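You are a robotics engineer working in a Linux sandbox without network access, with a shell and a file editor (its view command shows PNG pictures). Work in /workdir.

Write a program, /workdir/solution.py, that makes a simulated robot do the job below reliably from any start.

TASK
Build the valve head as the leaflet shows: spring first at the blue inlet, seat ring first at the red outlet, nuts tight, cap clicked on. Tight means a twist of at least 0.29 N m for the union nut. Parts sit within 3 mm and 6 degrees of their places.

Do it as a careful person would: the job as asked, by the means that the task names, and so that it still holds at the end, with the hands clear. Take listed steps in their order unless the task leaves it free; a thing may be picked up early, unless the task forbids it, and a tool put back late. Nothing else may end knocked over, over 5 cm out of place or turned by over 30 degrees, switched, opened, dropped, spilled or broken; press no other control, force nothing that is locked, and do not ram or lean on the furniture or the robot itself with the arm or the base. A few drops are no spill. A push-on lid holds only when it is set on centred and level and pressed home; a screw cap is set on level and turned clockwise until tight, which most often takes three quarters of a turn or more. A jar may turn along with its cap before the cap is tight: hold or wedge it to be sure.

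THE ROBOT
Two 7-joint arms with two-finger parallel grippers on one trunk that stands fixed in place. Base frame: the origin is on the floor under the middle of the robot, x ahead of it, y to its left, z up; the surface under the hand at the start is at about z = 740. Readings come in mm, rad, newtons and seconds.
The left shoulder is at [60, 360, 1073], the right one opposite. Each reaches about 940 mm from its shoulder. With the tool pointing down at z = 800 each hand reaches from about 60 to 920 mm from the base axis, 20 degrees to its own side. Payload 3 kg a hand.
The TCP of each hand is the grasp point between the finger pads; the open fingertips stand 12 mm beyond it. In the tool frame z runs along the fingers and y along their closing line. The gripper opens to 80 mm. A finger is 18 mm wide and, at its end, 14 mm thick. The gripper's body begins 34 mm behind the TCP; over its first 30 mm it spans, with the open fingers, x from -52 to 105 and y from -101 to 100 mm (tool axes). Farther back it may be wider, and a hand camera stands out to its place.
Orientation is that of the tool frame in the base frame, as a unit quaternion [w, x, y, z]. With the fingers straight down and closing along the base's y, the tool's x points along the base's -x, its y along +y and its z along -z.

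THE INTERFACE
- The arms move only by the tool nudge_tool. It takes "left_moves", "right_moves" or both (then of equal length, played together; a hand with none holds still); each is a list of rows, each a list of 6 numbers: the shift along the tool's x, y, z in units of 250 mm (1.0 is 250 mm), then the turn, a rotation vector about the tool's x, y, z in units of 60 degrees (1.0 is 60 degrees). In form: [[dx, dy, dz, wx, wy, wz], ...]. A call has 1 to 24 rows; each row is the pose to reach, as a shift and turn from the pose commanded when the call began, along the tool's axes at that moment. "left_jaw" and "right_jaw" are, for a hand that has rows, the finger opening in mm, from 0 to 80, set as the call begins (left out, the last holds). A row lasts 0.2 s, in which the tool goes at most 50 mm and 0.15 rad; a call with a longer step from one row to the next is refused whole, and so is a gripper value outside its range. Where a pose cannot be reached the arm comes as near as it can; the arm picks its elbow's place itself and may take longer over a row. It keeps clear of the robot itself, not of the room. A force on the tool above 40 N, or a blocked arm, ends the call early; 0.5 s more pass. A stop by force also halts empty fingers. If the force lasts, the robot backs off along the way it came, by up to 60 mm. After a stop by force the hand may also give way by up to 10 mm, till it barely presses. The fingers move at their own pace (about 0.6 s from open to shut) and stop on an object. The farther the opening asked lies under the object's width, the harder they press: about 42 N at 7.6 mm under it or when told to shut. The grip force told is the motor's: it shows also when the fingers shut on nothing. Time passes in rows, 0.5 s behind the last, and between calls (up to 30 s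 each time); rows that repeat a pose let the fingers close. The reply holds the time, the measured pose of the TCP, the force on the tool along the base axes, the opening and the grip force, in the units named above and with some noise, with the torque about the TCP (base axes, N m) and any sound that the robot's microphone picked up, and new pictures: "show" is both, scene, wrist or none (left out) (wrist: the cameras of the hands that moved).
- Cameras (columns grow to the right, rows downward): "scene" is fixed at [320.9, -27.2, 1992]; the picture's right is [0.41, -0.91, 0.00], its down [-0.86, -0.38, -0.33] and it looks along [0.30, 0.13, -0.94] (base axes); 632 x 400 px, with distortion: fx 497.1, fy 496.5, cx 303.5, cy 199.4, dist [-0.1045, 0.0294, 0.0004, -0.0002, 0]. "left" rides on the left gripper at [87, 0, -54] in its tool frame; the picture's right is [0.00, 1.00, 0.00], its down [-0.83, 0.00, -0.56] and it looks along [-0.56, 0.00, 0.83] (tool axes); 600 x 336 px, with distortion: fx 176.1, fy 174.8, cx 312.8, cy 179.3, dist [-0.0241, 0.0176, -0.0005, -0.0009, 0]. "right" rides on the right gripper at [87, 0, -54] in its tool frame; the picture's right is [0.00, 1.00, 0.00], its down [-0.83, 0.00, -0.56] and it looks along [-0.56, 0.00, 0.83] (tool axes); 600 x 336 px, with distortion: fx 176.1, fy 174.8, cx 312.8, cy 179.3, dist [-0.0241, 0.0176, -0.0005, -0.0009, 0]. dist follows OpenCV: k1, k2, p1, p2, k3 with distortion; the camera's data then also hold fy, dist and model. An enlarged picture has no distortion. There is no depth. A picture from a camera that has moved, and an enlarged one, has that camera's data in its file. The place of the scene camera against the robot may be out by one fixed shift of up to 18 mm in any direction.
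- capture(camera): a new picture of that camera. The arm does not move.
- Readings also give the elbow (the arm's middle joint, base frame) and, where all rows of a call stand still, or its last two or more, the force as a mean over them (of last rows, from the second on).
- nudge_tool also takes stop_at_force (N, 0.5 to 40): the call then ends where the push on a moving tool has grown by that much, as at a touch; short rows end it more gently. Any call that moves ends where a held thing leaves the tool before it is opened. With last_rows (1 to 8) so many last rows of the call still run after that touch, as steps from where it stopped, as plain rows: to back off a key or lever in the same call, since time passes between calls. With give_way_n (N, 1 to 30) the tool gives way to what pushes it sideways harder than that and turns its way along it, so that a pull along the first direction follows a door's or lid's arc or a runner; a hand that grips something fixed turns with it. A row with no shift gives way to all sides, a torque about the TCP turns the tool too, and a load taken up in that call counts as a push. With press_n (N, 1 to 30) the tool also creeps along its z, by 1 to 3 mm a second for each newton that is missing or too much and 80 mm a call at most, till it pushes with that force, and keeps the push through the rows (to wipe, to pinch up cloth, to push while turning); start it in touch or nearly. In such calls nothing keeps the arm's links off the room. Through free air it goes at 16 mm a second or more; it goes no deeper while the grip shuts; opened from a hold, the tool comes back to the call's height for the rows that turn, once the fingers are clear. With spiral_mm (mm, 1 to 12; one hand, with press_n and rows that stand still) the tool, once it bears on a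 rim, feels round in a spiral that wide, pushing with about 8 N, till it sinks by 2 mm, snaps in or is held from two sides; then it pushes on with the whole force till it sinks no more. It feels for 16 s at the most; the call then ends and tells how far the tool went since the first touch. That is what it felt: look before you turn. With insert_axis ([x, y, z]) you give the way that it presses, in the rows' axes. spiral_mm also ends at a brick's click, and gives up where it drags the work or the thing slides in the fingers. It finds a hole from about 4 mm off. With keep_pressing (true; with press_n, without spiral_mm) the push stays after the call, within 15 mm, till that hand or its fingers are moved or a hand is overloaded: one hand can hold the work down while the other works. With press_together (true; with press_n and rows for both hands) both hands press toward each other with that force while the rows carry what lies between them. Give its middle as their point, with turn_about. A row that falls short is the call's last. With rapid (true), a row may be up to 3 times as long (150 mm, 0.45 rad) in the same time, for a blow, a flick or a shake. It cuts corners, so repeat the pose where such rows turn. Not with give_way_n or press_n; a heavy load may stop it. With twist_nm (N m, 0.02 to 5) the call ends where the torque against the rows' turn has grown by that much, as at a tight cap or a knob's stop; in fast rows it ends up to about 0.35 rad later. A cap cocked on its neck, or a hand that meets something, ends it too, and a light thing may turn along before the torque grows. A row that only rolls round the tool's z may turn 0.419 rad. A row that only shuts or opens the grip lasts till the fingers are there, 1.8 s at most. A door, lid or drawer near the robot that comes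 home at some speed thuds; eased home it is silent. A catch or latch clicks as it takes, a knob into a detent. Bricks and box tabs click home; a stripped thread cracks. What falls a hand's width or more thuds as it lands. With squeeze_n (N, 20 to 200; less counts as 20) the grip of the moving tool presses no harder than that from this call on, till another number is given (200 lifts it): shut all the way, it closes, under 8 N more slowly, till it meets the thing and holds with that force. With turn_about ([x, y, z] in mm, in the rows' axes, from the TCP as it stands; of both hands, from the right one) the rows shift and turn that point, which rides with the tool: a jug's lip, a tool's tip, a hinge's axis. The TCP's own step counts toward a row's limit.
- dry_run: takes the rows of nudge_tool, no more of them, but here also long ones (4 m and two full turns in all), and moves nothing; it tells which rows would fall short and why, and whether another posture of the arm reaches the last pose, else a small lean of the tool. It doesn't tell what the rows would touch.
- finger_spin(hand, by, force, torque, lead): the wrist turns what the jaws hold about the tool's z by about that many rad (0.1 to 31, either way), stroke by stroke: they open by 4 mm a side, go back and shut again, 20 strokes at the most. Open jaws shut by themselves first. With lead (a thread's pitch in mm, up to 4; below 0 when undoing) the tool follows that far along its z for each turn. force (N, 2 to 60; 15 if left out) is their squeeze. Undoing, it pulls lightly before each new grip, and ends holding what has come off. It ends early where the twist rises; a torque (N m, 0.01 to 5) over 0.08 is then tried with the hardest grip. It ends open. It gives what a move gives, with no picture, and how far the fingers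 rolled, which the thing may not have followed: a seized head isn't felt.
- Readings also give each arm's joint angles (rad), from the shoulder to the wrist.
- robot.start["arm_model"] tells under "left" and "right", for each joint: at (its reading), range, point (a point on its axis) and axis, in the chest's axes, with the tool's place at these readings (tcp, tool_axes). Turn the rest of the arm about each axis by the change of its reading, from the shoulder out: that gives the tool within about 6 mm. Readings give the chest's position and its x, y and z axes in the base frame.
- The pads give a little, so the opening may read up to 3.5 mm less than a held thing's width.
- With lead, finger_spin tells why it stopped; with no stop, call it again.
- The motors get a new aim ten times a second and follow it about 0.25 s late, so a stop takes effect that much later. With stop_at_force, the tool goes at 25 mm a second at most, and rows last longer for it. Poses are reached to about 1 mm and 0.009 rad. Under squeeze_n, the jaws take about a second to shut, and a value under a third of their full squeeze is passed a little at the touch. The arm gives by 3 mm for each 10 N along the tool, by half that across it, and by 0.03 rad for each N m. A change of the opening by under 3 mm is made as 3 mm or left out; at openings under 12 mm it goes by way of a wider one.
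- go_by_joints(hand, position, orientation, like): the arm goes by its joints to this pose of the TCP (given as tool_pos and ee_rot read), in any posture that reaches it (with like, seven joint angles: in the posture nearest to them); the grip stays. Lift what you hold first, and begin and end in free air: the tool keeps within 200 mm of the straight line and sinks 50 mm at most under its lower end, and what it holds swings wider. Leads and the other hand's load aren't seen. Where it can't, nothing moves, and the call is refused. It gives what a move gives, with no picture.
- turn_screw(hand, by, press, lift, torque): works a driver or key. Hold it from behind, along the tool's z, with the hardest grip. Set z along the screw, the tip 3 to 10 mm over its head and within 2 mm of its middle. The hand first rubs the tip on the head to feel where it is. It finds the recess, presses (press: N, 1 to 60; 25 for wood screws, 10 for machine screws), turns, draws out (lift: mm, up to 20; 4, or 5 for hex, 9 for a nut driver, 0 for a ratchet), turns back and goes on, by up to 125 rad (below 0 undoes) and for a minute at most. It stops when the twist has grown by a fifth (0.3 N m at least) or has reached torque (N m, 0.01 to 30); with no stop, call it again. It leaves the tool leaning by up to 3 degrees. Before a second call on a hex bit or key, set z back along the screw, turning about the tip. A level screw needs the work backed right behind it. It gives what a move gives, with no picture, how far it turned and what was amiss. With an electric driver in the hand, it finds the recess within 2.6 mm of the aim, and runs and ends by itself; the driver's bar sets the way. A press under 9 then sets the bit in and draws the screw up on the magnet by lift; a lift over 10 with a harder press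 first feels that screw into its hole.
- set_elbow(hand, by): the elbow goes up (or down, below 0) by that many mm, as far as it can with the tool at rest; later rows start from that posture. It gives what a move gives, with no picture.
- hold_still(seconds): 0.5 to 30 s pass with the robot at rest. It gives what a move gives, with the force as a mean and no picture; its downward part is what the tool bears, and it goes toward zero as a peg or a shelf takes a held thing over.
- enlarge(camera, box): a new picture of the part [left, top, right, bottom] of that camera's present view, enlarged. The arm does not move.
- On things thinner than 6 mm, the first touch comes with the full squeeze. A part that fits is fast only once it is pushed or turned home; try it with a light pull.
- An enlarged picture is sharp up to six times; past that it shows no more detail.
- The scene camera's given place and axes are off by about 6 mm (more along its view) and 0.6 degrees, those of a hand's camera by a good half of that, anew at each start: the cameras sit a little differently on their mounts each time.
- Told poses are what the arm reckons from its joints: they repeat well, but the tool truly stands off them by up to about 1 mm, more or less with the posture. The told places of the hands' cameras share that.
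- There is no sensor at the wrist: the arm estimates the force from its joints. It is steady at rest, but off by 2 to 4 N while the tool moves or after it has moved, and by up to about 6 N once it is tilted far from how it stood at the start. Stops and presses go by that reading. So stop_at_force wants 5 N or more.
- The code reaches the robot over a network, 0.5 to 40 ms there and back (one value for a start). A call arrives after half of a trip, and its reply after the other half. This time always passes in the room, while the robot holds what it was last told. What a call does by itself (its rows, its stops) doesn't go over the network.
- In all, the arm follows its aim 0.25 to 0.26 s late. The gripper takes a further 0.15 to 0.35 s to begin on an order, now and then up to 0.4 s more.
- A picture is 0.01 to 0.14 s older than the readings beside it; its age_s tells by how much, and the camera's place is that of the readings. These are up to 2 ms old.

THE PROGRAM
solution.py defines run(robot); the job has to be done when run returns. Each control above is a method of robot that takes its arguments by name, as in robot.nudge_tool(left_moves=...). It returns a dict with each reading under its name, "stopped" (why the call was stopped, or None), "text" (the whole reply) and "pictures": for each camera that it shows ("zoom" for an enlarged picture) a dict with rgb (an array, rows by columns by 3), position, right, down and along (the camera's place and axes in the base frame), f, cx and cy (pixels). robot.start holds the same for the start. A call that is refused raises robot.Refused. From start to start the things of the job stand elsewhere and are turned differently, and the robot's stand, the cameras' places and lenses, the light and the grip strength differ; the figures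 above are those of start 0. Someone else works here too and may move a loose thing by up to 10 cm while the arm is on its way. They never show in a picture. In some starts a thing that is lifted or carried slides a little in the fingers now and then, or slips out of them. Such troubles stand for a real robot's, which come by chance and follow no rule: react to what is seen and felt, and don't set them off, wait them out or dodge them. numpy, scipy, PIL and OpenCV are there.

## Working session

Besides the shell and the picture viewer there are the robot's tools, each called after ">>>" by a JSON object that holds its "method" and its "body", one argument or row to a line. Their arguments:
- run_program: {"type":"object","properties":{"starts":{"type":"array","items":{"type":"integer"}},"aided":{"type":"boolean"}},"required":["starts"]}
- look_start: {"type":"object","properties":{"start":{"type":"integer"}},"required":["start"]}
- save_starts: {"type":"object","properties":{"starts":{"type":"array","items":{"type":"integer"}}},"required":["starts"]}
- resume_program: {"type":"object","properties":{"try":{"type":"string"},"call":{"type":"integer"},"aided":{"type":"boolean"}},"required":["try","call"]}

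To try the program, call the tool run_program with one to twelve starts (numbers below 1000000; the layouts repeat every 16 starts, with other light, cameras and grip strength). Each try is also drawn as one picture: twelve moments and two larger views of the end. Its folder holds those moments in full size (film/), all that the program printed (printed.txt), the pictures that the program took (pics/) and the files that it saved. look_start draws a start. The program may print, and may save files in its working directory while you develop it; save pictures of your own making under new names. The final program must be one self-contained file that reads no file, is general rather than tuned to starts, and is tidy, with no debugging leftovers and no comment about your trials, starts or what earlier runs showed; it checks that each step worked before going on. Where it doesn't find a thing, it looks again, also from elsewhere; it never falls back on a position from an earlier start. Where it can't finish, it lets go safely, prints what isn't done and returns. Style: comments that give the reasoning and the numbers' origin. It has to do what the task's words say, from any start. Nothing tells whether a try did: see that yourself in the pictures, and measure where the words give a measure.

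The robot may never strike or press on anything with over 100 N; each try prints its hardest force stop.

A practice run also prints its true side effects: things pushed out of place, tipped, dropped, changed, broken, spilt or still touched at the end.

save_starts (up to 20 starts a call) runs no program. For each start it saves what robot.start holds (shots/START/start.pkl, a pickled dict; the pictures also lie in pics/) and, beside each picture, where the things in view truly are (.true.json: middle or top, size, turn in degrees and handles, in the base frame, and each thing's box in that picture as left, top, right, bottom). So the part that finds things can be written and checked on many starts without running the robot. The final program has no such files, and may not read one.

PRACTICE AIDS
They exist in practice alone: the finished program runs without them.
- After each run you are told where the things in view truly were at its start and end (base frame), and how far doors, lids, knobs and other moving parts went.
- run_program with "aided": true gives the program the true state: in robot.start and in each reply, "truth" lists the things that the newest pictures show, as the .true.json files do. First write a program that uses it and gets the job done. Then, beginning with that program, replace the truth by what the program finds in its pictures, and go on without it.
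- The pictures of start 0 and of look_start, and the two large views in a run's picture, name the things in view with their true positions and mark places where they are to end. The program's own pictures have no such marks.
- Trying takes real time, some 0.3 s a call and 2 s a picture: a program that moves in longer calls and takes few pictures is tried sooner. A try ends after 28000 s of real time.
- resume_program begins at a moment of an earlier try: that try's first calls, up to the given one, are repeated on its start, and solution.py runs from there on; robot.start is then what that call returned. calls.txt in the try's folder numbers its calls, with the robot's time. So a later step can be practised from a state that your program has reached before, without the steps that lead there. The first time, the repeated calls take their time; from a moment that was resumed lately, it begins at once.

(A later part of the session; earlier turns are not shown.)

```bash
cd /workdir; grep "NEG\|BORE" runs/059_*/log.txt | cut -c1-260
```

```text
runs/059_start1615/log.txt:  BORE blue 1 change 0.000 [3.37, 3.36, 3.36, 3.36, 3.36, 3.71, 4.39, 4.73, 4.73, 4.72, 4.69, 4.65, 4.6, 4.55, 4.59, 4.75, 4.87]
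runs/059_start1615/log.txt:  BORE red 1 change 0.000 [3.37, 3.39, 3.39, 3.39, 3.39, 3.71, 4.48, 4.8, 4.79, 4.78, 4.76, 4.71, 4.66, 4.61, 4.66, 4.86, 4.99]
runs/059_start1615/log.txt:  BORE blue 1 change 0.009 [3.42, 3.42, 3.42, 3.43, 3.42, 3.76, 4.47, 4.78, 4.78, 4.77, 4.74, 4.7, 4.64, 4.6, 4.63, 4.8, 4.92]
runs/059_start1615/log.txt:  NEG spring blue 0.009
runs/059_start1615/log.txt:  BORE blue 1 change 0.234 [3.38, 3.37, 3.37, 3.36, 3.35, 3.58, 4.18, 4.41, 4.34, 4.23, 4.27, 4.4, 4.57, 4.14, 4.3, 4.05, 4.18]
runs/059_start1615/log.txt:  BORE red 1 change 0.014 [3.36, 3.37, 3.37, 3.37, 3.37, 3.74, 4.43, 4.77, 4.77, 4.76, 4.74, 4.69, 4.64, 4.6, 4.66, 4.84, 4.98]
runs/059_start1615/log.txt:  NEG seat ring red 0.014
runs/059_start1615/log.txt:  BORE red 1 change 0.441 [3.36, 3.33, 3.29, 3.21, 3.12, 3.34, 3.96, 4.17, 3.72, 3.69, 3.63, 3.6, 3.56, 3.51, 3.45, 3.8, 4.63]
runs/059_start1615/log.txt:  BORE blue 2 change 0.033 [3.29, 3.3, 3.31, 3.3, 3.29, 3.53, 4.12, 4.35, 4.27, 4.2, 4.16, 4.42, 4.59, 4.04, 4.22, 3.96, 4.14]
runs/059_start1615/log.txt:  NEG ball blue 0.033
runs/059_start1615/log.txt:  BORE blue 2 change 0.522 [3.96, 3.95, 3.92, 3.88, 3.82, 3.77, 3.7, 3.65, 3.58, 3.54, 3.61, 3.82, 3.9, 3.66, 3.9, 3.59, 3.83]
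runs/059_start1615/log.txt:  BORE red 2 change 0.019 [3.38, 3.36, 3.34, 3.27, 3.17, 3.4, 4.01, 4.19, 3.76, 3.74, 3.68, 3.65, 3.61, 3.55, 3.5, 3.9, 4.68]
runs/059_start1615/log.txt:  NEG ball red 0.019
runs/059_start1615/log.txt:  BORE red 2 change 0.327 [3.69, 3.69, 3.68, 3.64, 3.6, 3.56, 3.53, 3.5, 3.46, 3.47, 3.6, 3.9, 3.66, 3.23, 3.23, 3.92, 4.73]
runs/059_start1615/log.txt:  BORE blue 3 change 0.019 [3.84, 3.83, 3.8, 3.76, 3.71, 3.65, 3.59, 3.53, 3.46, 3.42, 3.5, 3.74, 3.8, 3.57, 3.74, 3.52, 3.7]
runs/059_start1615/log.txt:  NEG seat ring blue 0.019
runs/059_start1615/log.txt:  BORE blue 3 change 0.626 [3.79, 3.79, 3.77, 3.74, 3.7, 3.65, 3.61, 3.89, 4.18, 4.39, 4.62, 4.89, 5.04, 5.08, 5.09, 5.09, 4.94]
runs/059_start1615/log.txt:  BORE red 3 change 0.010 [3.64, 3.65, 3.62, 3.59, 3.56, 3.51, 3.48, 3.44, 3.41, 3.43, 3.57, 3.88, 3.62, 3.19, 3.18, 3.88, 4.7]
runs/059_start1615/log.txt:  NEG spring red 0.010
runs/059_start1615/log.txt:  BORE red 3 change 0.567 [3.48, 3.47, 3.46, 3.42, 3.38, 3.34, 3.29, 3.25, 3.23, 3.29, 3.52, 4.14, 4.56, 4.55, 4.64, 4.69, 4.46]
runs/059_start1615/log.txt:  NEG gasket blue 0.00 tilt 0.0 off 8.8 dz 0.0
runs/059_start1615/log.txt:  NEG gasket blue 0.00 tilt 0.0 off 8.8 dz 0.0
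runs/059_start1615/log.txt:  NEG gasket red 0.00 tilt 0.0 off 8.9 dz 0.0
runs/059_start1615/log.txt:  NEG gasket red 0.00 tilt 0.0 off 8.8 dz 0.0
runs/059_start1615/log.txt:  NEG hose tail blue 0.35 tilt 8.7 off 3.0 dz -2.6
runs/059_start1615/log.txt:  NEG hose tail blue 0.45 tilt 2.1 off 5.0 dz 4.2
runs/059_start1615/log.txt:  NEG nozzle red 0.35 tilt 10.0 off 4.4 dz 0.7
runs/059_start1615/log.txt:  NEG nozzle red 0.38 tilt 7.5 off 6.7 dz 9.6
runs/059_start1615/log.txt:  NEG union nut red 0.16 tilt 31.6 off 14.5 dz -29.2
runs/059_start1615/log.txt:  NEG union nut red 0.19 tilt 42.0 off 16.5 dz -10.5
runs/059_start1615/log.txt:  NEG union nut blue 0.39 tilt 7.6 off 14.1 dz -9.3
runs/059_start1615/log.txt:  NEG union nut blue 0.28 tilt 5.0 off 6.4 dz -1.7
runs/059_start1615/log.txt:  NEG cap red 0.00 tilt 6.6 off 4.7 dz -0.2
runs/059_start1615/log.txt:  NEG cap red 0.00 tilt 6.3 off 6.4 dz 5.5
runs/059_start1616/log.txt:  BORE blue 1 change 0.000 [3.21, 3.22, 3.21, 3.21, 3.21, 3.3, 4.43, 4.51, 4.51, 4.49, 4.47, 4.41, 4.35, 4.29, 4.27, 4.46, 4.51]
runs/059_start1616/log.txt:  BORE red 1 change 0.000 [3.22, 3.22, 3.21, 3.22, 3.24, 3.33, 4.45, 4.55, 4.55, 4.54, 4.51, 4.45, 4.4, 4.34, 4.31, 4.44, 4.5]
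runs/059_start1616/log.txt:  BORE blue 1 change 0.012 [3.36, 3.35, 3.35, 3.34, 3.35, 3.41, 4.53, 4.62, 4.62, 4.61, 4.58, 4.53, 4.47, 4.42, 4.39, 4.56, 4.62]
runs/059_start1616/log.txt:  NEG spring blue 0.012
runs/059_start1616/log.txt:  BORE blue 1 change 0.193 [3.21, 3.18, 3.15, 3.17, 3.15, 3.17, 4.19, 4.2, 4.12, 4.03, 4.14, 4.17, 4.3, 4.03, 3.81, 3.89, 3.87]
runs/059_start1616/log.txt:  BORE red 1 change 0.010 [3.31, 3.3, 3.31, 3.32, 3.34, 3.41, 4.53, 4.63, 4.62, 4.61, 4.58, 4.53, 4.47, 4.42, 4.39, 4.54, 4.59]
runs/059_start1616/log.txt:  NEG seat ring red 0.010
runs/059_start1616/log.txt:  BORE red 1 change 0.406 [3.35, 3.39, 3.37, 3.3, 3.21, 3.17, 4.25, 4.16, 3.84, 3.71, 3.68, 3.65, 3.6, 3.55, 3.5, 3.88, 4.65]
runs/059_start1616/log.txt:  BORE blue 2 change 0.019 [3.19, 3.17, 3.14, 3.16, 3.13, 3.16, 4.17, 4.19, 4.11, 4.02, 4.15, 4.2, 4.29, 4.03, 3.84, 3.83, 3.87]
runs/059_start1616/log.txt:  NEG ball blue 0.019
runs/059_start1616/log.txt:  BORE blue 2 change 0.596 [3.82, 3.83, 3.84, 3.83, 3.81, 3.75, 3.63, 3.51, 3.43, 3.39, 3.42, 3.62, 4.1, 3.25, 3.61, 3.14, 3.49]
runs/059_start1616/log.txt:  BORE red 2 change 0.031 [3.35, 3.31, 3.26, 3.18, 3.08, 3.05, 4.17, 4.07, 3.76, 3.62, 3.57, 3.55, 3.51, 3.45, 3.41, 3.86, 4.59]
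runs/059_start1616/log.txt:  NEG ball red 0.031
runs/059_start1616/log.txt:  BORE red 2 change 0.386 [3.6, 3.55, 3.51, 3.47, 3.43, 3.39, 3.34, 3.28, 3.27, 3.28, 3.39, 3.8, 3.38, 2.94, 2.98, 3.83, 4.54]
runs/059_start1616/log.txt:  BORE blue 3 change 0.025 [3.82, 3.83, 3.83, 3.83, 3.81, 3.73, 3.6, 3.5, 3.43, 3.39, 3.42, 3.61, 4.11, 3.25, 3.56, 3.06, 3.43]
runs/059_start1616/log.txt:  NEG seat ring blue 0.025
runs/059_start1616/log.txt:  BORE blue 3 change 0.800 [3.77, 3.79, 3.77, 3.73, 3.69, 3.65, 3.62, 3.59, 3.6, 4.46, 4.94, 5.04, 5.1, 5.16, 5.14, 5.13, 5.11]
runs/059_start1616/log.txt:  BORE red 3 change 0.021 [3.53, 3.55, 3.52, 3.49, 3.45, 3.4, 3.36, 3.3, 3.27, 3.3, 3.41, 3.82, 3.4, 2.96, 3.0, 3.81, 4.57]
runs/059_start1616/log.txt:  NEG spring red 0.021
runs/059_start1616/log.txt:  BORE red 3 change 0.667 [3.29, 3.3, 3.29, 3.24, 3.2, 3.17, 3.12, 3.08, 3.06, 3.07, 3.25, 3.97, 4.45, 4.7, 4.65, 4.43, 4.44]
runs/059_start1616/log.txt:  NEG gasket blue 0.00 tilt 0.0 off 8.9 dz 0.0
runs/059_start1616/log.txt:  NEG gasket blue 0.00 tilt 0.0 off 9.2 dz 0.0
runs/059_start1616/log.txt:  NEG gasket red 0.00 tilt 0.0 off 9.1 dz 0.0
runs/059_start1616/log.txt:  NEG gasket red 0.00 tilt 0.0 off 8.9 dz 0.0
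runs/059_start1616/log.txt:  NEG hose tail blue 0.43 tilt 5.1 off 4.2 dz 1.7
runs/059_start1616/log.txt:  NEG hose tail blue 0.45 tilt 11.8 off 4.1 dz 1.3
runs/059_start1616/log.txt:  NEG nozzle red 0.37 tilt 4.4 off 6.6 dz 6.6
runs/059_start1616/log.txt:  NEG nozzle red 0.36 tilt 3.4 off 8.5 dz 12.1
runs/059_start1616/log.txt:  NEG union nut red 0.22 tilt 64.3 off 36.6 dz -64.4
runs/059_start1616/log.txt:  NEG union nut red 0.27 tilt 4.1 off 6.6 dz -3.5
runs/059_start1616/log.txt:  NEG union nut blue 0.26 tilt 18.2 off 7.5 dz -7.1
runs/059_start1616/log.txt:  NEG union nut blue 0.28 tilt 27.3 off 15.8 dz -2.6
runs/059_start1616/log.txt:  NEG cap red 0.00 tilt 6.6 off 4.7 dz -0.2
runs/059_start1616/log.txt:  NEG cap red 0.00 tilt 6.6 off 4.7 dz -0.2
runs/059_start1617/log.txt:  BORE blue 1 change 0.000 [3.21, 3.27, 3.28, 3.26, 3.27, 3.43, 4.56, 4.68, 4.68, 4.67, 4.64, 4.59, 4.53, 4.48, 4.44, 4.49, 4.46]
runs/059_start1617/log.txt:  BORE red 1 change 0.000 [3.16, 3.17, 3.18, 3.18, 3.18, 3.39, 4.48, 4.63, 4.62, 4.61, 4.58, 4.53, 4.47, 4.42, 4.39, 4.43, 4.42]
runs/059_start1617/log.txt:  BORE blue 1 change 0.020 [3.26, 3.25, 3.23, 3.23, 3.23, 3.43, 4.52, 4.66, 4.66, 4.65, 4.62, 4.57, 4.51, 4.46, 4.43, 4.46, 4.44]
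runs/059_start1617/log.txt:  NEG spring blue 0.020
runs/059_start1617/log.txt:  BORE blue 1 change 0.204 [3.16, 3.16, 3.16, 3.15, 3.14, 3.28, 4.22, 4.29, 4.23, 4.17, 4.19, 4.39, 4.45, 4.03, 4.27, 3.77, 3.82]
runs/059_start1617/log.txt:  BORE red 1 change 0.013 [3.18, 3.2, 3.17, 3.18, 3.17, 3.38, 4.5, 4.63, 4.64, 4.63, 4.6, 4.55, 4.49, 4.44, 4.41, 4.45, 4.42]
runs/059_start1617/log.txt:  NEG seat ring red 0.013
runs/059_start1617/log.txt:  BORE red 1 change 0.444 [3.41, 3.38, 3.33, 3.26, 3.16, 3.22, 4.19, 4.2, 3.91, 3.82, 3.69, 3.65, 3.6, 3.55, 3.45, 4.0, 4.61]
runs/059_start1617/log.txt:  BORE blue 2 change 0.028 [3.2, 3.17, 3.18, 3.15, 3.14, 3.23, 4.22, 4.26, 4.18, 4.12, 4.17, 4.38, 4.39, 4.0, 4.22, 3.76, 3.8]
runs/059_start1617/log.txt:  NEG ball blue 0.028
runs/059_start1617/log.txt:  BORE blue 2 change 0.637 [3.77, 3.75, 3.73, 3.69, 3.63, 3.51, 3.4, 3.29, 3.23, 3.22, 3.3, 3.51, 3.63, 3.51, 3.55, 3.26, 3.3]
runs/059_start1617/log.txt:  BORE red 2 change 0.016 [3.42, 3.46, 3.4, 3.34, 3.24, 3.3, 4.27, 4.24, 3.99, 3.89, 3.75, 3.7, 3.66, 3.6, 3.52, 4.08, 4.68]
runs/059_start1617/log.txt:  NEG ball red 0.016
runs/059_start1617/log.txt:  BORE red 2 change 0.452 [3.57, 3.59, 3.59, 3.54, 3.45, 3.35, 3.29, 3.22, 3.14, 3.07, 3.13, 3.51, 3.15, 2.8, 2.87, 4.03, 4.64]
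runs/059_start1617/log.txt:  BORE blue 3 change 0.016 [3.77, 3.77, 3.74, 3.69, 3.62, 3.5, 3.38, 3.29, 3.22, 3.21, 3.29, 3.49, 3.61, 3.52, 3.54, 3.22, 3.24]
runs/059_start1617/log.txt:  NEG seat ring blue 0.016
runs/059_start1617/log.txt:  BORE blue 3 change 0.709 [3.86, 3.85, 3.86, 3.84, 3.76, 3.65, 3.59, 3.56, 3.99, 4.4, 4.84, 5.09, 5.12, 5.15, 5.14, 5.13, 5.1]
runs/059_start1617/log.txt:  BORE red 3 change 0.026 [3.59, 3.61, 3.63, 3.58, 3.47, 3.35, 3.27, 3.21, 3.13, 3.06, 3.12, 3.51, 3.16, 2.8, 2.84, 3.96, 4.62]
runs/059_start1617/log.txt:  NEG spring red 0.026
runs/059_start1617/log.txt:  BORE red 3 change 0.696 [3.47, 3.47, 3.45, 3.38, 3.3, 3.24, 3.18, 3.14, 3.09, 3.13, 3.27, 4.03, 4.54, 4.85, 4.67, 4.45, 4.69]
runs/059_start1617/log.txt:  NEG gasket blue 0.00 tilt 0.0 off 8.8 dz 0.0
runs/059_start1617/log.txt:  NEG gasket blue 0.00 tilt 0.0 off 9.3 dz 0.0
runs/059_start1617/log.txt:  NEG gasket red 0.00 tilt 0.0 off 9.0 dz 0.0
runs/059_start1617/log.txt:  NEG gasket red 0.00 tilt 0.0 off 9.0 dz 0.0
runs/059_start1617/log.txt:  NEG hose tail blue 0.74 tilt 21.0 off 0.1 dz -9.5
runs/059_start1617/log.txt:  NEG hose tail blue 0.62 tilt 21.2 off 1.5 dz -11.0
runs/059_start1617/log.txt:  NEG nozzle red 0.34 tilt 3.2 off 6.4 dz 2.6
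runs/059_start1617/log.txt:  NEG nozzle red 0.36 tilt 2.4 off 6.0 dz 3.2
runs/059_start1617/log.txt:  NEG union nut red 0.15 tilt 47.3 off 23.8 dz -23.9
runs/059_start1617/log.txt:  NEG union nut red 0.32 tilt 18.7 off 6.4 dz -11.1
runs/059_start1617/log.txt:  NEG union nut blue 0.36 tilt 22.5 off 14.9 dz -5.2
runs/059_start1617/log.txt:  NEG union nut blue 0.34 tilt 9.5 off 5.1 dz -15.8
runs/059_start1617/log.txt:  NEG cap red 0.01 tilt 11.7 off 6.2 dz 16.9
runs/059_start1617/log.txt:  NEG cap red 0.00 tilt 6.6 off 4.7 dz -0.2
runs/059_start1621/log.txt:  BORE blue 1 change 0.000 [3.55, 3.57, 3.61, 3.63, 3.65, 4.03, 4.82, 5.02, 5.02, 5.01, 4.98, 4.94, 4.89, 4.84, 4.82, 4.85, 4.85]
runs/059_start1621/log.txt:  BORE red 1 change 0.000 [3.25, 3.24, 3.23, 3.23, 3.22, 3.62, 4.62, 4.78, 4.79, 4.77, 4.75, 4.7, 4.64, 4.59, 4.6, 4.77, 4.85]
runs/059_start1621/log.txt:  BORE blue 1 change 0.010 [3.56, 3.57, 3.59, 3.6, 3.62, 4.0, 4.82, 5.01, 5.01, 5.0, 4.97, 4.92, 4.87, 4.82, 4.8, 4.83, 4.83]
runs/059_start1621/log.txt:  NEG spring blue 0.010
runs/059_start1621/log.txt:  BORE blue 1 change 0.175 [3.49, 3.49, 3.51, 3.52, 3.51, 3.8, 4.51, 4.67, 4.63, 4.57, 4.62, 4.82, 4.6, 4.58, 4.36, 4.21, 4.23]
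runs/059_start1621/log.txt:  BORE red 1 change 0.013 [3.4, 3.38, 3.38, 3.38, 3.37, 3.75, 4.73, 4.9, 4.9, 4.89, 4.87, 4.82, 4.76, 4.72, 4.72, 4.89, 4.97]
runs/059_start1621/log.txt:  NEG seat ring red 0.013
runs/059_start1621/log.txt:  BORE red 1 change 0.434 [3.39, 3.37, 3.33, 3.26, 3.16, 3.34, 4.17, 4.18, 3.83, 3.78, 3.78, 3.75, 3.72, 3.68, 3.64, 4.07, 4.53]
runs/059_start1621/log.txt:  BORE blue 2 change 0.040 [3.36, 3.4, 3.46, 3.48, 3.5, 3.77, 4.51, 4.65, 4.59, 4.58, 4.65, 4.82, 4.61, 4.57, 4.38, 4.23, 4.23]
runs/059_start1621/log.txt:  NEG ball blue 0.040
runs/059_start1621/log.txt:  BORE blue 2 change 0.785 [4.5, 4.42, 4.26, 4.1, 3.97, 3.82, 3.68, 3.57, 3.49, 3.44, 3.46, 3.62, 3.68, 3.81, 3.76, 3.55, 3.55]
runs/059_start1621/log.txt:  BORE red 2 change 0.012 [3.36, 3.36, 3.33, 3.25, 3.15, 3.34, 4.16, 4.18, 3.83, 3.76, 3.75, 3.73, 3.69, 3.65, 3.61, 4.03, 4.51]
runs/059_start1621/log.txt:  NEG ball red 0.012
runs/059_start1621/log.txt:  BORE red 2 change 0.488 [3.65, 3.64, 3.61, 3.56, 3.46, 3.32, 3.22, 3.1, 2.99, 2.95, 3.07, 3.5, 3.27, 2.87, 2.92, 3.87, 4.41]
runs/059_start1621/log.txt:  BORE blue 3 change 0.048 [4.55, 4.48, 4.33, 4.19, 4.06, 3.92, 3.79, 3.68, 3.6, 3.55, 3.58, 3.73, 3.77, 3.83, 3.77, 3.51, 3.53]
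runs/059_start1621/log.txt:  NEG seat ring blue 0.048
runs/059_start1621/log.txt:  BORE blue 3 change 0.716 [4.63, 4.56, 4.41, 4.24, 4.07, 3.88, 3.91, 4.25, 4.49, 4.74, 4.98, 5.23, 5.39, 5.46, 5.48, 5.44, 5.27]
runs/059_start1621/log.txt:  BORE red 3 change 0.015 [3.68, 3.68, 3.66, 3.62, 3.53, 3.41, 3.28, 3.17, 3.05, 3.02, 3.14, 3.58, 3.31, 2.93, 2.97, 3.94, 4.47]
runs/059_start1621/log.txt:  NEG spring red 0.015
runs/059_start1621/log.txt:  BORE red 3 change 0.667 [3.52, 3.51, 3.47, 3.41, 3.36, 3.3, 3.24, 3.17, 3.13, 3.15, 3.5, 4.46, 4.69, 4.45, 4.91, 4.87, 4.68]
runs/059_start1621/log.txt:  NEG gasket blue 0.00 tilt 0.0 off 8.6 dz 0.0
runs/059_start1621/log.txt:  NEG gasket blue 0.00 tilt 0.0 off 9.0 dz 0.0
runs/059_start1621/log.txt:  NEG gasket red 0.00 tilt 0.0 off 8.9 dz 0.0
runs/059_start1621/log.txt:  NEG gasket red 0.00 tilt 0.0 off 8.6 dz 0.0
runs/059_start1621/log.txt:  NEG hose tail blue 0.43 tilt 5.5 off 3.9 dz -1.6
runs/059_start1621/log.txt:  NEG hose tail blue 0.41 tilt 6.6 off 3.2 dz -2.5
runs/059_start1621/log.txt:  NEG nozzle red 0.38 tilt 5.4 off 7.4 dz 5.7
runs/059_start1621/log.txt:  NEG nozzle red 0.38 tilt 9.9 off 7.5 dz 10.1
runs/059_start1621/log.txt:  NEG union nut red 0.33 tilt 24.4 off 18.8 dz -16.4
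runs/059_start1621/log.txt:  NEG union nut red 0.42 tilt 11.9 off 7.2 dz -24.6
runs/059_start1621/log.txt:  NEG union nut blue 0.30 tilt 64.3 off 19.2 dz -4.7
runs/059_start1621/log.txt:  NEG union nut blue 0.40 tilt 11.4 off 4.6 dz -7.7
runs/059_start1621/log.txt:  NEG cap red 0.00 tilt 6.6 off 4.7 dz -0.2
runs/059_start1621/log.txt:  NEG cap red 0.08 tilt 8.7 off 14.4 dz -12.1
runs/059_start1622/log.txt:  BORE blue 1 change 0.000 [3.23, 3.25, 3.22, 3.26, 3.26, 3.56, 4.33, 4.63, 4.62, 4.61, 4.58, 4.54, 4.49, 4.44, 4.43, 4.46, 4.45]
runs/059_start1622/log.txt:  BORE red 1 change 0.000 [3.25, 3.2, 3.21, 3.2, 3.2, 3.44, 4.37, 4.63, 4.63, 4.62, 4.58, 4.54, 4.48, 4.44, 4.42, 4.52, 4.51]
runs/059_start1622/log.txt:  BORE blue 1 change 0.014 [3.29, 3.3, 3.24, 3.29, 3.29, 3.56, 4.36, 4.66, 4.65, 4.64, 4.6, 4.56, 4.5, 4.46, 4.46, 4.49, 4.46]
runs/059_start1622/log.txt:  NEG spring blue 0.014
runs/059_start1622/log.txt:  BORE blue 1 change 0.200 [3.16, 3.19, 3.17, 3.18, 3.15, 3.34, 4.07, 4.28, 4.2, 4.08, 4.04, 4.46, 4.15, 4.15, 4.01, 3.77, 3.88]
runs/059_start1622/log.txt:  BORE red 1 change 0.026 [3.22, 3.26, 3.22, 3.25, 3.22, 3.5, 4.33, 4.64, 4.63, 4.61, 4.58, 4.53, 4.47, 4.43, 4.42, 4.51, 4.52]
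runs/059_start1622/log.txt:  NEG seat ring red 0.026
runs/059_start1622/log.txt:  BORE red 1 change 0.446 [3.34, 3.36, 3.34, 3.28, 3.16, 3.33, 4.03, 4.2, 3.76, 3.76, 3.66, 3.63, 3.59, 3.53, 3.45, 3.91, 4.63]
runs/059_start1622/log.txt:  BORE blue 2 change 0.025 [3.09, 3.07, 3.08, 3.09, 3.08, 3.3, 3.98, 4.22, 4.14, 4.02, 3.99, 4.42, 4.09, 4.08, 3.98, 3.65, 3.82]
runs/059_start1622/log.txt:  NEG ball blue 0.025
runs/059_start1622/log.txt:  BORE blue 2 change 0.601 [3.78, 3.8, 3.77, 3.77, 3.71, 3.64, 3.56, 3.48, 3.41, 3.37, 3.42, 3.46, 3.31, 3.62, 3.4, 3.3, 3.37]
runs/059_start1622/log.txt:  BORE red 2 change 0.027 [3.4, 3.39, 3.37, 3.3, 3.2, 3.3, 4.08, 4.24, 3.8, 3.78, 3.69, 3.67, 3.61, 3.57, 3.5, 3.87, 4.63]
runs/059_start1622/log.txt:  NEG ball red 0.027
runs/059_start1622/log.txt:  BORE red 2 change 0.406 [3.35, 3.41, 3.39, 3.31, 3.21, 3.13, 3.02, 2.95, 2.91, 2.96, 3.19, 3.55, 3.24, 2.83, 2.87, 3.7, 4.48]
runs/059_start1622/log.txt:  BORE blue 3 change 0.030 [3.72, 3.72, 3.69, 3.67, 3.64, 3.56, 3.46, 3.38, 3.29, 3.25, 3.31, 3.39, 3.13, 3.54, 3.32, 3.26, 3.27]
runs/059_start1622/log.txt:  NEG seat ring blue 0.030
runs/059_start1622/log.txt:  BORE blue 3 change 0.753 [3.68, 3.67, 3.63, 3.61, 3.53, 3.46, 3.39, 3.53, 3.93, 4.2, 4.46, 4.77, 4.95, 4.98, 5.01, 4.99, 4.81]
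runs/059_start1622/log.txt:  BORE red 3 change 0.033 [3.57, 3.58, 3.49, 3.44, 3.34, 3.26, 3.17, 3.05, 3.02, 3.08, 3.3, 3.63, 3.37, 3.0, 3.02, 3.82, 4.57]
runs/059_start1622/log.txt:  NEG spring red 0.033
runs/059_start1622/log.txt:  BORE red 3 change 0.515 [3.37, 3.4, 3.4, 3.37, 3.31, 3.26, 3.17, 3.17, 3.25, 3.75, 4.02, 4.36, 4.37, 4.49, 4.32, 4.26, 4.64]
runs/059_start1622/log.txt:  NEG gasket blue 0.00 tilt 0.0 off 8.9 dz 0.0
runs/059_start1622/log.txt:  NEG gasket blue 0.00 tilt 0.0 off 9.3 dz 0.0
runs/059_start1622/log.txt:  NEG gasket red 0.00 tilt 0.0 off 9.0 dz 0.0
runs/059_start1622/log.txt:  NEG gasket red 0.00 tilt 0.0 off 9.1 dz 0.0
runs/059_start1622/log.txt:  NEG hose tail blue 0.40 tilt 4.8 off 1.4 dz -6.9
runs/059_start1622/log.txt:  NEG hose tail blue 0.39 tilt 3.1 off 3.2 dz 0.2
runs/059_start1622/log.txt:  NEG nozzle red 0.34 tilt 7.9 off 8.9 dz 13.8
runs/059_start1622/log.txt:  NEG nozzle red 0.38 tilt 7.8 off 6.4 dz 7.4
runs/059_start1622/log.txt:  NEG union nut red 0.42 tilt 11.3 off 13.1 dz -3.8
runs/059_start1622/log.txt:  NEG union nut red 0.38 tilt 10.2 off 4.5 dz -12.3
runs/059_start1622/log.txt:  NEG union nut blue 0.22 tilt 35.3 off 16.6 dz 0.4
runs/059_start1622/log.txt:  NEG union nut blue 0.39 tilt 19.3 off 5.2 dz -7.6
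runs/059_start1622/log.txt:  NEG cap red 0.00 tilt 6.6 off 4.7 dz -0.2
runs/059_start1622/log.txt:  NEG cap red 0.00 tilt 6.6 off 4.7 dz -0.2
runs/059_start1623/log.txt:  BORE blue 1 change 0.000 [3.32, 3.31, 3.36, 3.4, 3.42, 3.62, 4.8, 4.96, 4.97, 4.96, 4.93, 4.9, 4.85, 4.8, 4.77, 4.78, 4.76]
runs/059_start1623/log.txt:  BORE red 1 change 0.000 [3.2, 3.28, 3.27, 3.31, 3.34, 3.55, 4.72, 4.88, 4.88, 4.87, 4.86, 4.81, 4.77, 4.72, 4.69, 4.69, 4.62]
runs/059_start1623/log.txt:  BORE blue 1 change 0.026 [3.35, 3.32, 3.31, 3.35, 3.39, 3.57, 4.83, 4.95, 4.96, 4.95, 4.93, 4.89, 4.83, 4.79, 4.76, 4.8, 4.75]
runs/059_start1623/log.txt:  NEG spring blue 0.026
runs/059_start1623/log.txt:  BORE blue 1 change 0.145 [3.24, 3.29, 3.29, 3.32, 3.35, 3.49, 4.53, 4.64, 4.6, 4.54, 4.64, 4.65, 4.58, 4.57, 4.4, 4.36, 4.23]
runs/059_start1623/log.txt:  BORE blue 1 change 0.320 [3.04, 3.09, 3.08, 3.1, 3.13, 3.25, 4.12, 4.24, 4.23, 4.24, 4.06, 4.67, 4.69, 5.25, 4.71, 4.67, 4.69]
runs/059_start1623/log.txt:  BORE blue 1 change 0.303 [2.99, 3.0, 3.06, 3.09, 3.1, 3.19, 4.12, 4.23, 4.23, 4.21, 4.15, 4.59, 4.55, 5.18, 4.81, 4.56, 4.73]
runs/059_start1623/log.txt:  BORE blue 1 change 0.298 [3.01, 3.03, 3.04, 3.11, 3.13, 3.21, 4.18, 4.26, 4.25, 4.2, 4.22, 4.53, 4.64, 5.25, 4.71, 4.55, 4.75]
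runs/059_start1624/log.txt:  BORE blue 1 change 0.000 [3.13, 3.17, 3.19, 3.21, 3.23, 3.69, 4.46, 4.77, 4.77, 4.76, 4.72, 4.68, 4.63, 4.59, 4.57, 4.59, 4.59]
runs/059_start1624/log.txt:  BORE red 1 change 0.000 [3.57, 3.56, 3.55, 3.52, 3.47, 3.92, 4.57, 4.88, 4.86, 4.84, 4.81, 4.76, 4.71, 4.66, 4.62, 4.63, 4.67]
runs/059_start1624/log.txt:  BORE blue 1 change 0.016 [3.03, 3.1, 3.14, 3.16, 3.18, 3.62, 4.44, 4.73, 4.73, 4.72, 4.68, 4.64, 4.58, 4.54, 4.52, 4.55, 4.54]
runs/059_start1624/log.txt:  NEG spring blue 0.016
runs/059_start1624/log.txt:  BORE blue 1 change 0.259 [3.47, 3.44, 3.4, 3.36, 3.35, 3.69, 4.28, 4.57, 4.52, 4.52, 4.39, 4.57, 4.42, 4.28, 4.43, 3.94, 4.14]
runs/059_start1624/log.txt:  BORE red 1 change 0.013 [3.56, 3.55, 3.52, 3.49, 3.44, 3.86, 4.51, 4.84, 4.82, 4.8, 4.77, 4.72, 4.67, 4.62, 4.58, 4.61, 4.65]
runs/059_start1624/log.txt:  NEG seat ring red 0.013
runs/059_start1624/log.txt:  BORE red 1 change 0.299 [3.64, 3.63, 3.6, 3.54, 3.44, 3.66, 4.17, 4.3, 4.25, 4.18, 4.16, 4.12, 4.07, 4.02, 3.96, 4.12, 4.6]
runs/059_start1624/log.txt:  BORE blue 2 change 0.064 [3.32, 3.32, 3.33, 3.33, 3.33, 3.63, 4.34, 4.57, 4.53, 4.48, 4.45, 4.63, 4.46, 4.27, 4.49, 4.02, 4.08]
runs/059_start1624/log.txt:  NEG ball blue 0.064
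runs/059_start1624/log.txt:  BORE blue 2 change 0.638 [3.92, 3.93, 3.96, 3.95, 3.89, 3.83, 3.74, 3.61, 3.48, 3.4, 3.44, 3.66, 3.37, 3.62, 3.92, 3.31, 3.66]
runs/059_start1624/log.txt:  BORE red 2 change 0.012 [3.61, 3.6, 3.57, 3.51, 3.42, 3.65, 4.18, 4.29, 4.23, 4.16, 4.13, 4.1, 4.05, 4.0, 3.93, 4.13, 4.58]
runs/059_start1624/log.txt:  NEG ball red 0.012
runs/059_start1624/log.txt:  BORE red 2 change 0.635 [4.6, 4.44, 4.12, 3.84, 3.6, 3.44, 3.34, 3.26, 3.18, 3.17, 3.29, 3.44, 3.32, 3.37, 3.41, 3.86, 4.33]
runs/059_start1624/log.txt:  BORE blue 3 change 0.034 [3.94, 3.94, 3.96, 3.96, 3.9, 3.85, 3.76, 3.64, 3.49, 3.4, 3.43, 3.62, 3.38, 3.64, 3.89, 3.26, 3.55]
runs/059_start1624/log.txt:  NEG seat ring blue 0.034
runs/059_start1624/log.txt:  BORE blue 3 change 0.733 [3.92, 3.93, 3.94, 3.92, 3.83, 3.72, 3.86, 4.14, 4.35, 4.55, 4.74, 4.99, 5.15, 5.28, 5.3, 5.22, 5.15]
runs/059_start1624/log.txt:  BORE red 3 change 0.014 [4.6, 4.46, 4.16, 3.87, 3.65, 3.48, 3.39, 3.3, 3.23, 3.21, 3.32, 3.49, 3.38, 3.41, 3.45, 3.92, 4.36]
runs/059_start1624/log.txt:  NEG spring red 0.014
runs/059_start1624/log.txt:  BORE red 3 change 0.495 [4.54, 4.38, 4.04, 3.7, 3.39, 3.22, 3.11, 3.03, 3.0, 3.23, 3.75, 4.04, 4.28, 4.6, 4.58, 4.44, 4.52]
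runs/059_start1624/log.txt:  NEG gasket blue 0.00 tilt 0.0 off 8.9 dz 0.0
runs/059_start1624/log.txt:  NEG gasket blue 0.00 tilt 0.0 off 8.6 dz 0.0
runs/059_start1624/log.txt:  NEG gasket red 0.00 tilt 0.0 off 9.0 dz 0.0
runs/059_start1624/log.txt:  NEG gasket red 0.00 tilt 0.0 off 8.9 dz 0.0
runs/059_start1624/log.txt:  NEG hose tail blue 0.42 tilt 10.1 off 3.3 dz -1.1
runs/059_start1624/log.txt:  NEG hose tail blue 0.42 tilt 3.9 off 2.2 dz -4.0
runs/059_start1624/log.txt:  NEG nozzle red 0.34 tilt 1.8 off 5.4 dz 0.7
runs/059_start1624/log.txt:  NEG nozzle red 0.33 tilt 4.5 off 6.5 dz 3.3
runs/059_start1624/log.txt:  NEG union nut red 0.27 tilt 18.7 off 10.9 dz -2.7
runs/059_start1624/log.txt:  NEG union nut red 0.40 tilt 9.4 off 5.2 dz -7.7
runs/059_start1624/log.txt:  NEG union nut blue 0.38 tilt 19.9 off 13.9 dz -2.2
runs/059_start1624/log.txt:  NEG union nut blue 0.34 tilt 7.2 off 10.1 dz -10.5
runs/059_start1624/log.txt:  NEG cap red 0.00 tilt 12.5 off 10.6 dz 18.0
runs/059_start1624/log.txt:  NEG cap red 0.00 tilt 6.6 off 4.7 dz -0.2
```

```bash
cd /workdir; grep -n "def " src/d_job.py; cat dev/x10.py
```

```text
33:    def __init__(self, robot):
52:    def use(self, hand):
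62:    def lookout(self, hand):
66:    def park(self, hand):
71:    def route(self, at, axes, outline):
93:    def travel(self, at, axes, jaw=None):
118:    def attains(self, at, axes):
122:    def view(self, target, axes, distance, slant, radius):
128:    def survey(self):
143:    def take_stock(self, views):
146:    def begin(self):
171:    def landmark(self, stack):
175:    def sight_port(self):
187:    def calibrate(self, mark, sights, height_doubt):
201:            def errors(x):
215:    def touch(self, port):
225:    def employ(self, hand):
231:    def hunt(self, shape, near, reach):
249:    def doubt(self, thing):
256:    def locate(self, shape):
277:    def forget(self, shape, at):
284:    def grip_at(self, hand, thing, axes):
312:    def postures(thing):
326:    def plan(self, thing):
360:    def shove(self, thing):
395:    def examine(self, thing):
434:    def pick(self, shape):
466:    def unhook(self, gasket):
481:    def squash(self, gasket, grip):
497:    def close_on(self, thing, grip):
518:    def check_grip(self):
528:    def check_load(self):
543:    def rise(self, axes):
549:    def free_places(self, pitch, leans):
578:    def vacant(self, spot, axes):
586:    def set_down(self):
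616:    def release(self):
625:    def window(self, colour):
633:    def align(self, colour):
651:    def insert(self, shape, colour):
658:        def tcp(foot):
661:        def check():
693:    def screw(self, colour):
737:    def click(self, cap):
752:    def due(self, step):
756:    def view_port(self, colour, target, slant, turned=0):
764:    def peer(self, colour, others=(), turned=0):
772:    def bore(self, colour):
778:    def inspect(self, step, turned=0):
790:    def prod(self, step, yaw):
807:    def centre(self, gasket, colour):
820:    def missing(self, step):
826:    def confirm_sunk(self, step):
840:    def confirm(self, step):
859:    def fit(self, step):
889:    def attempt(self, action, times):
899:    def withdraw(self):
905:    def run(self):
919:def run(robot):


# negative checks: before each step, see what the checks say about the part that isn't there yet
_fit=Job.fit
def _negfit(self,step):
    try:
        self.employ(self.main)
        if step.shape in (SPRING,RING,BALL): dbg('  NEG',_nm(step),'%.3f'%np.std(self.bore(step.colour)-self.bores[step.colour]))
        else:
            for turned in (0,60):
                m=self.inspect(step,turned); dbg('  NEG',_nm(step),'%.2f'%m.score,'tilt %.1f'%m.tilt,'off %.1f'%norm(level(m.foot-self.bench.stacks[step.colour][0].at)),'dz %.1f'%(m.at[2]-self.due(step).at[2]))
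    except Mishap as m: print('neg',m)
    _fit(self,step)
Job.fit=_negfit
```

```bash
cd /workdir; sed -n 1,170p src/d_job.py
```

```text
# ---------------------------------------------------------------- the job

# The leaflet's steps, each with the height of the fitted part's middle over the bench (the port's
# floor and the parts' heights added up). The outlet's nut goes on before the inlet's.
Step = collections.namedtuple("Step", "shape colour height")
STEPS = [Step(*step) for step in (
    (SPRING, "blue", 24.5), (RING, "red", 20), (BALL, "blue", 41), (BALL, "red", 33), (RING, "blue", 53),
    (SPRING, "red", 49), (GASKET, "blue", 62), (GASKET, "red", 62), (TAIL, "blue", 86.5), (NOZZLE, "red", 91),
    (NUT, "red", 67), (NUT, "blue", 67), (CAP, "red", 113))]

# tips: the fingertips' height over the part's foot; width: what the gripper reads on it; sink: how
# far the foot goes into the port (the cap: over the nozzle) before it is let go; slack: by how
# much it may stop short of that. The fingers can't follow into a port, so small parts are held
# high up and sunk till the tips reach the rim. The flanges and the nut come to rest 2 mm in.
# A gasket is squashed to 24 mm to get a hold on it, and springs back as it drops into its recess.
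Hold = collections.namedtuple("Hold", "tips width sink slack")
HOLDS = {SPRING: Hold(11, 28.5, 10, 3), RING: Hold(8, 28.5, 8, 2.5), BALL: Hold(7, 20.5, 7, 3),
         GASKET: Hold(0, 24, 0, 2), TAIL: Hold(22, 19.8, 3, 3.8), NOZZLE: Hold(14, 18.2, 3, 3.8),
         NUT: Hold(11, 53, 2.5, 4), CAP: Hold(6, 18.2, 12, 4)}

Grip = collections.namedtuple("Grip", "hand at axes gap")
PITCHES = 0, 10, -10, 15, -15, 20, -20, 25, -25, 32, -32, -40, -48      # a leaning hand reaches farther
LEANS = -48, 25         # the farthest pitches at which the hand can bring its fingertips to the mat
# What the fingers sweep as they close on a gasket from 45 mm to 24, from the point between their tips:
# the tips themselves, and the sides above them, which overhang when the hand leans.
STROKE = np.array([(x, y, z) for y in np.r_[-36.5:-12:11j, 12:36.5:11j] for x, z in (
    *itertools.product(np.linspace(-9, 9, 13), [0]), *itertools.product((-9.3, 9.3), (-3, -6, -9, -12)))])


class Job:
    def __init__(self, robot):
        self.rig, self.bench = Rig(robot), Bench()
        self.hands = Hand(self.rig, "left"), Hand(self.rig, "right")
        self.hand = None            # the one at work; the other is parked
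        self.main = self.hands[0]   # the one that reaches both ports
        self.steps = list(STEPS)    # those still to do
        self.ready = False          # whether the load sits in the fingers as the port needs it
        self.delivered = False      # whether this step's part may be in the port by now
        self.looks = 0              # how many surveys and hunts have been made
        self.trails = {}            # by shape: where a part was last seen before it went missing
        self.mistaken = []          # what a survey has shown in this step that wasn't there
        self.bad_grips = []         # those that have failed in this step
        self.stopovers = []         # where the part has been set down in this step
        self.bores = {}             # by colour: how the port's bore looked when it was last checked
        self.misses = 0             # how often the load has not gone in since it was taken
        self.clearance = 10         # kept under the hand and its load on the way

    # ------------------------------------------------------------ getting about

    def use(self, hand):
        """Park the other arm beside the trunk, and bring this one over the bench."""
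        if hand is not self.hand:
            self.park(self.hands[hand is self.hands[0]])
            self.hand = hand
            hand.sweep([(self.lookout(hand), DOWN)] * 2)
            if hand.mat is None:
                view = hand.look(level(hand.at) + UP * self.bench.top, 150)
                hand.mat = np.median(tint(view.rgb)[..., :2], axis=(0, 1))

    def lookout(self, hand):
        """A place over the near half of the bench, higher than anything that stands there."""
        return np.array([520.0, 160.0 * hand.sign, self.bench.top + 280])

    def park(self, hand):
        if hand is self.hand:
            self.travel(self.lookout(hand), DOWN)
        hand.sweep([(np.array([400.0, 340.0 * hand.sign - 40, self.bench.top + 300]), DOWN)])

    def route(self, at, axes, outline):
        """The poses of the lowest way there, and how high each must be at least.

        Someone may have moved a loose part by 100 mm since it was seen, so the hand keeps over
        it that far round. Where it would swing into a leaflet or a wall, it draws back before it
        turns; only where that doesn't help does it pass closer than 12 mm.
        """
        hand, start, end = self.hand, self.hand.aim, (at, axes)
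        back = [(p + 130 * unit(level(self.lookout(hand) - p)), r) for p, r in (start, end)]
        for margin in (12, 6, 0):
            heights, routes = self.bench.heights(margin, astray=90), []
            for corners in ([start, end], [start, back[0], end], [start, back[1], end], [start, *back, end]):
                poses = [start] + [pose for leg in zip(corners, corners[1:]) for pose in hand.line(*leg, 20, 7)]
                floor = np.array([p[2] + self.bench.overlap(heights, hand.placed(p, r, outline)) for p, r in poses])
                floor += self.clearance
                cost = max(floor.max(), start[0][2], at[2], self.bench.top + 165) + 10 * len(corners)
                routes.append((cost, poses, floor))
            _, poses, floor = min(routes, key=lambda route: route[0])
            if floor.max() < self.bench.top + 320 + self.clearance:
                return poses, floor
        raise Mishap("a wall or a leaflet is in the hand's way")

    def travel(self, at, axes, jaw=None):
        """Go there with room to spare all round, ending higher if need be. A load is carried low."""
        hand, start = self.hand, self.hand.aim
        poses, floor = self.route(at, axes, hand.outline(jaw))
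        last = max(at[2], floor[-1])
        floor = ndimage.maximum_filter1d(floor, 3)
        floor[[0, -1]] = np.maximum(floor[[0, -1]], [start[0][2], last])
        if hand.load:
            floor = ndimage.grey_closing(floor, 7, mode="nearest")
        else:
            floor = np.maximum(floor, [p[2] for p, _ in poses])
            floor = np.minimum(np.maximum.accumulate(floor), np.maximum.accumulate(floor[::-1])[::-1])
        way = [(level(p) + UP * z, r) for (p, r), z in zip(poses, floor)]
        # The arm lags by a quarter of a second; repeated poses keep it from cutting the corners.
        arrived = ((floor[0] < start[0][2] + 2 or hand.move(*way[0], step=25))
                   and hand.sweep([*way[1:], way[-1], *[(level(at) + UP * last, axes)] * 2]))
        self.check_grip()
        if not arrived:
            if self.clearance > 10:
                hand.unwind(self.lookout(hand))
            self.clearance = min(self.clearance + 20, 50)
            raise Mishap("the arm was stopped on its way")
        if jaw is not None:
            hand.open(jaw)

    def attains(self, at, axes):
        """Whether the working hand can get to that pose, well clear of leaflets and walls."""
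        return self.hand.reaches(at, axes) and self.bench.overlap(self.bench.fence, self.hand.placed(at, axes)) < 0

    def view(self, target, axes, distance, slant, radius):
        self.travel(viewpoint(target, axes, distance, slant), axes)
        return self.hand.look(target, radius)

    # ------------------------------------------------------------ getting to know the bench

    def survey(self):
        """Overlapping pictures of all that this arm can reach, the last row leaning to see farther.
        Each survey is taken from places a little aside from those of the one before."""
        views, aside = [], -30 * abs(toward(50 * self.looks) - EX) * [0.8, self.hand.sign, 0]
        self.looks += 1
        for row, (x, pitch) in enumerate(((440, 0), (570, 0), (700, 0), (810, 22))):
            for y in (360 if row else 310, 160, -30)[::(-1) ** row]:
                target = np.array([x, y * self.hand.sign, self.bench.top]) + aside
                axes = posture(0, pitch)
                if self.bench.overlap(self.bench.fence, self.hand.placed(viewpoint(target, axes, 346, 15), axes)) < 40:
                    views.append(self.view(target, axes, 346, 15, 150))
        self.bench.surveys[self.hand] = views
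        self.bench.chart()
        return views

    def take_stock(self, views):
        self.bench.take_stock(views, [step.shape for step in self.steps], self.mistaken)

    def begin(self):
        """Find the body, calibrate the camera on it, touch it for its height, list the parts, and look
        into the empty ports."""
        bench = self.bench
        for hand in self.hands:
            self.use(hand)
            views = self.survey()
            if bench.find_body(views):
                break
        else:
            raise Mishap("the valve body is nowhere to be seen")
        port, sights = self.sight_port()
        self.calibrate(port, sights, 4.0)
        self.touch(port)
        self.calibrate(port, sights, 0.15)
        for view in views:
            view.correct(hand.mount)
        bench.chart()
        bench.find_body(views)
        self.take_stock(views)
        self.main = next((hand for hand in self.hands if all(
            hand.reaches(stack[0].at + 45 * UP, posture(0)) for stack in bench.stacks.values())), hand)
        self.employ(self.main)
        self.bores = {colour: self.bore(colour) for colour in bench.stacks}
```

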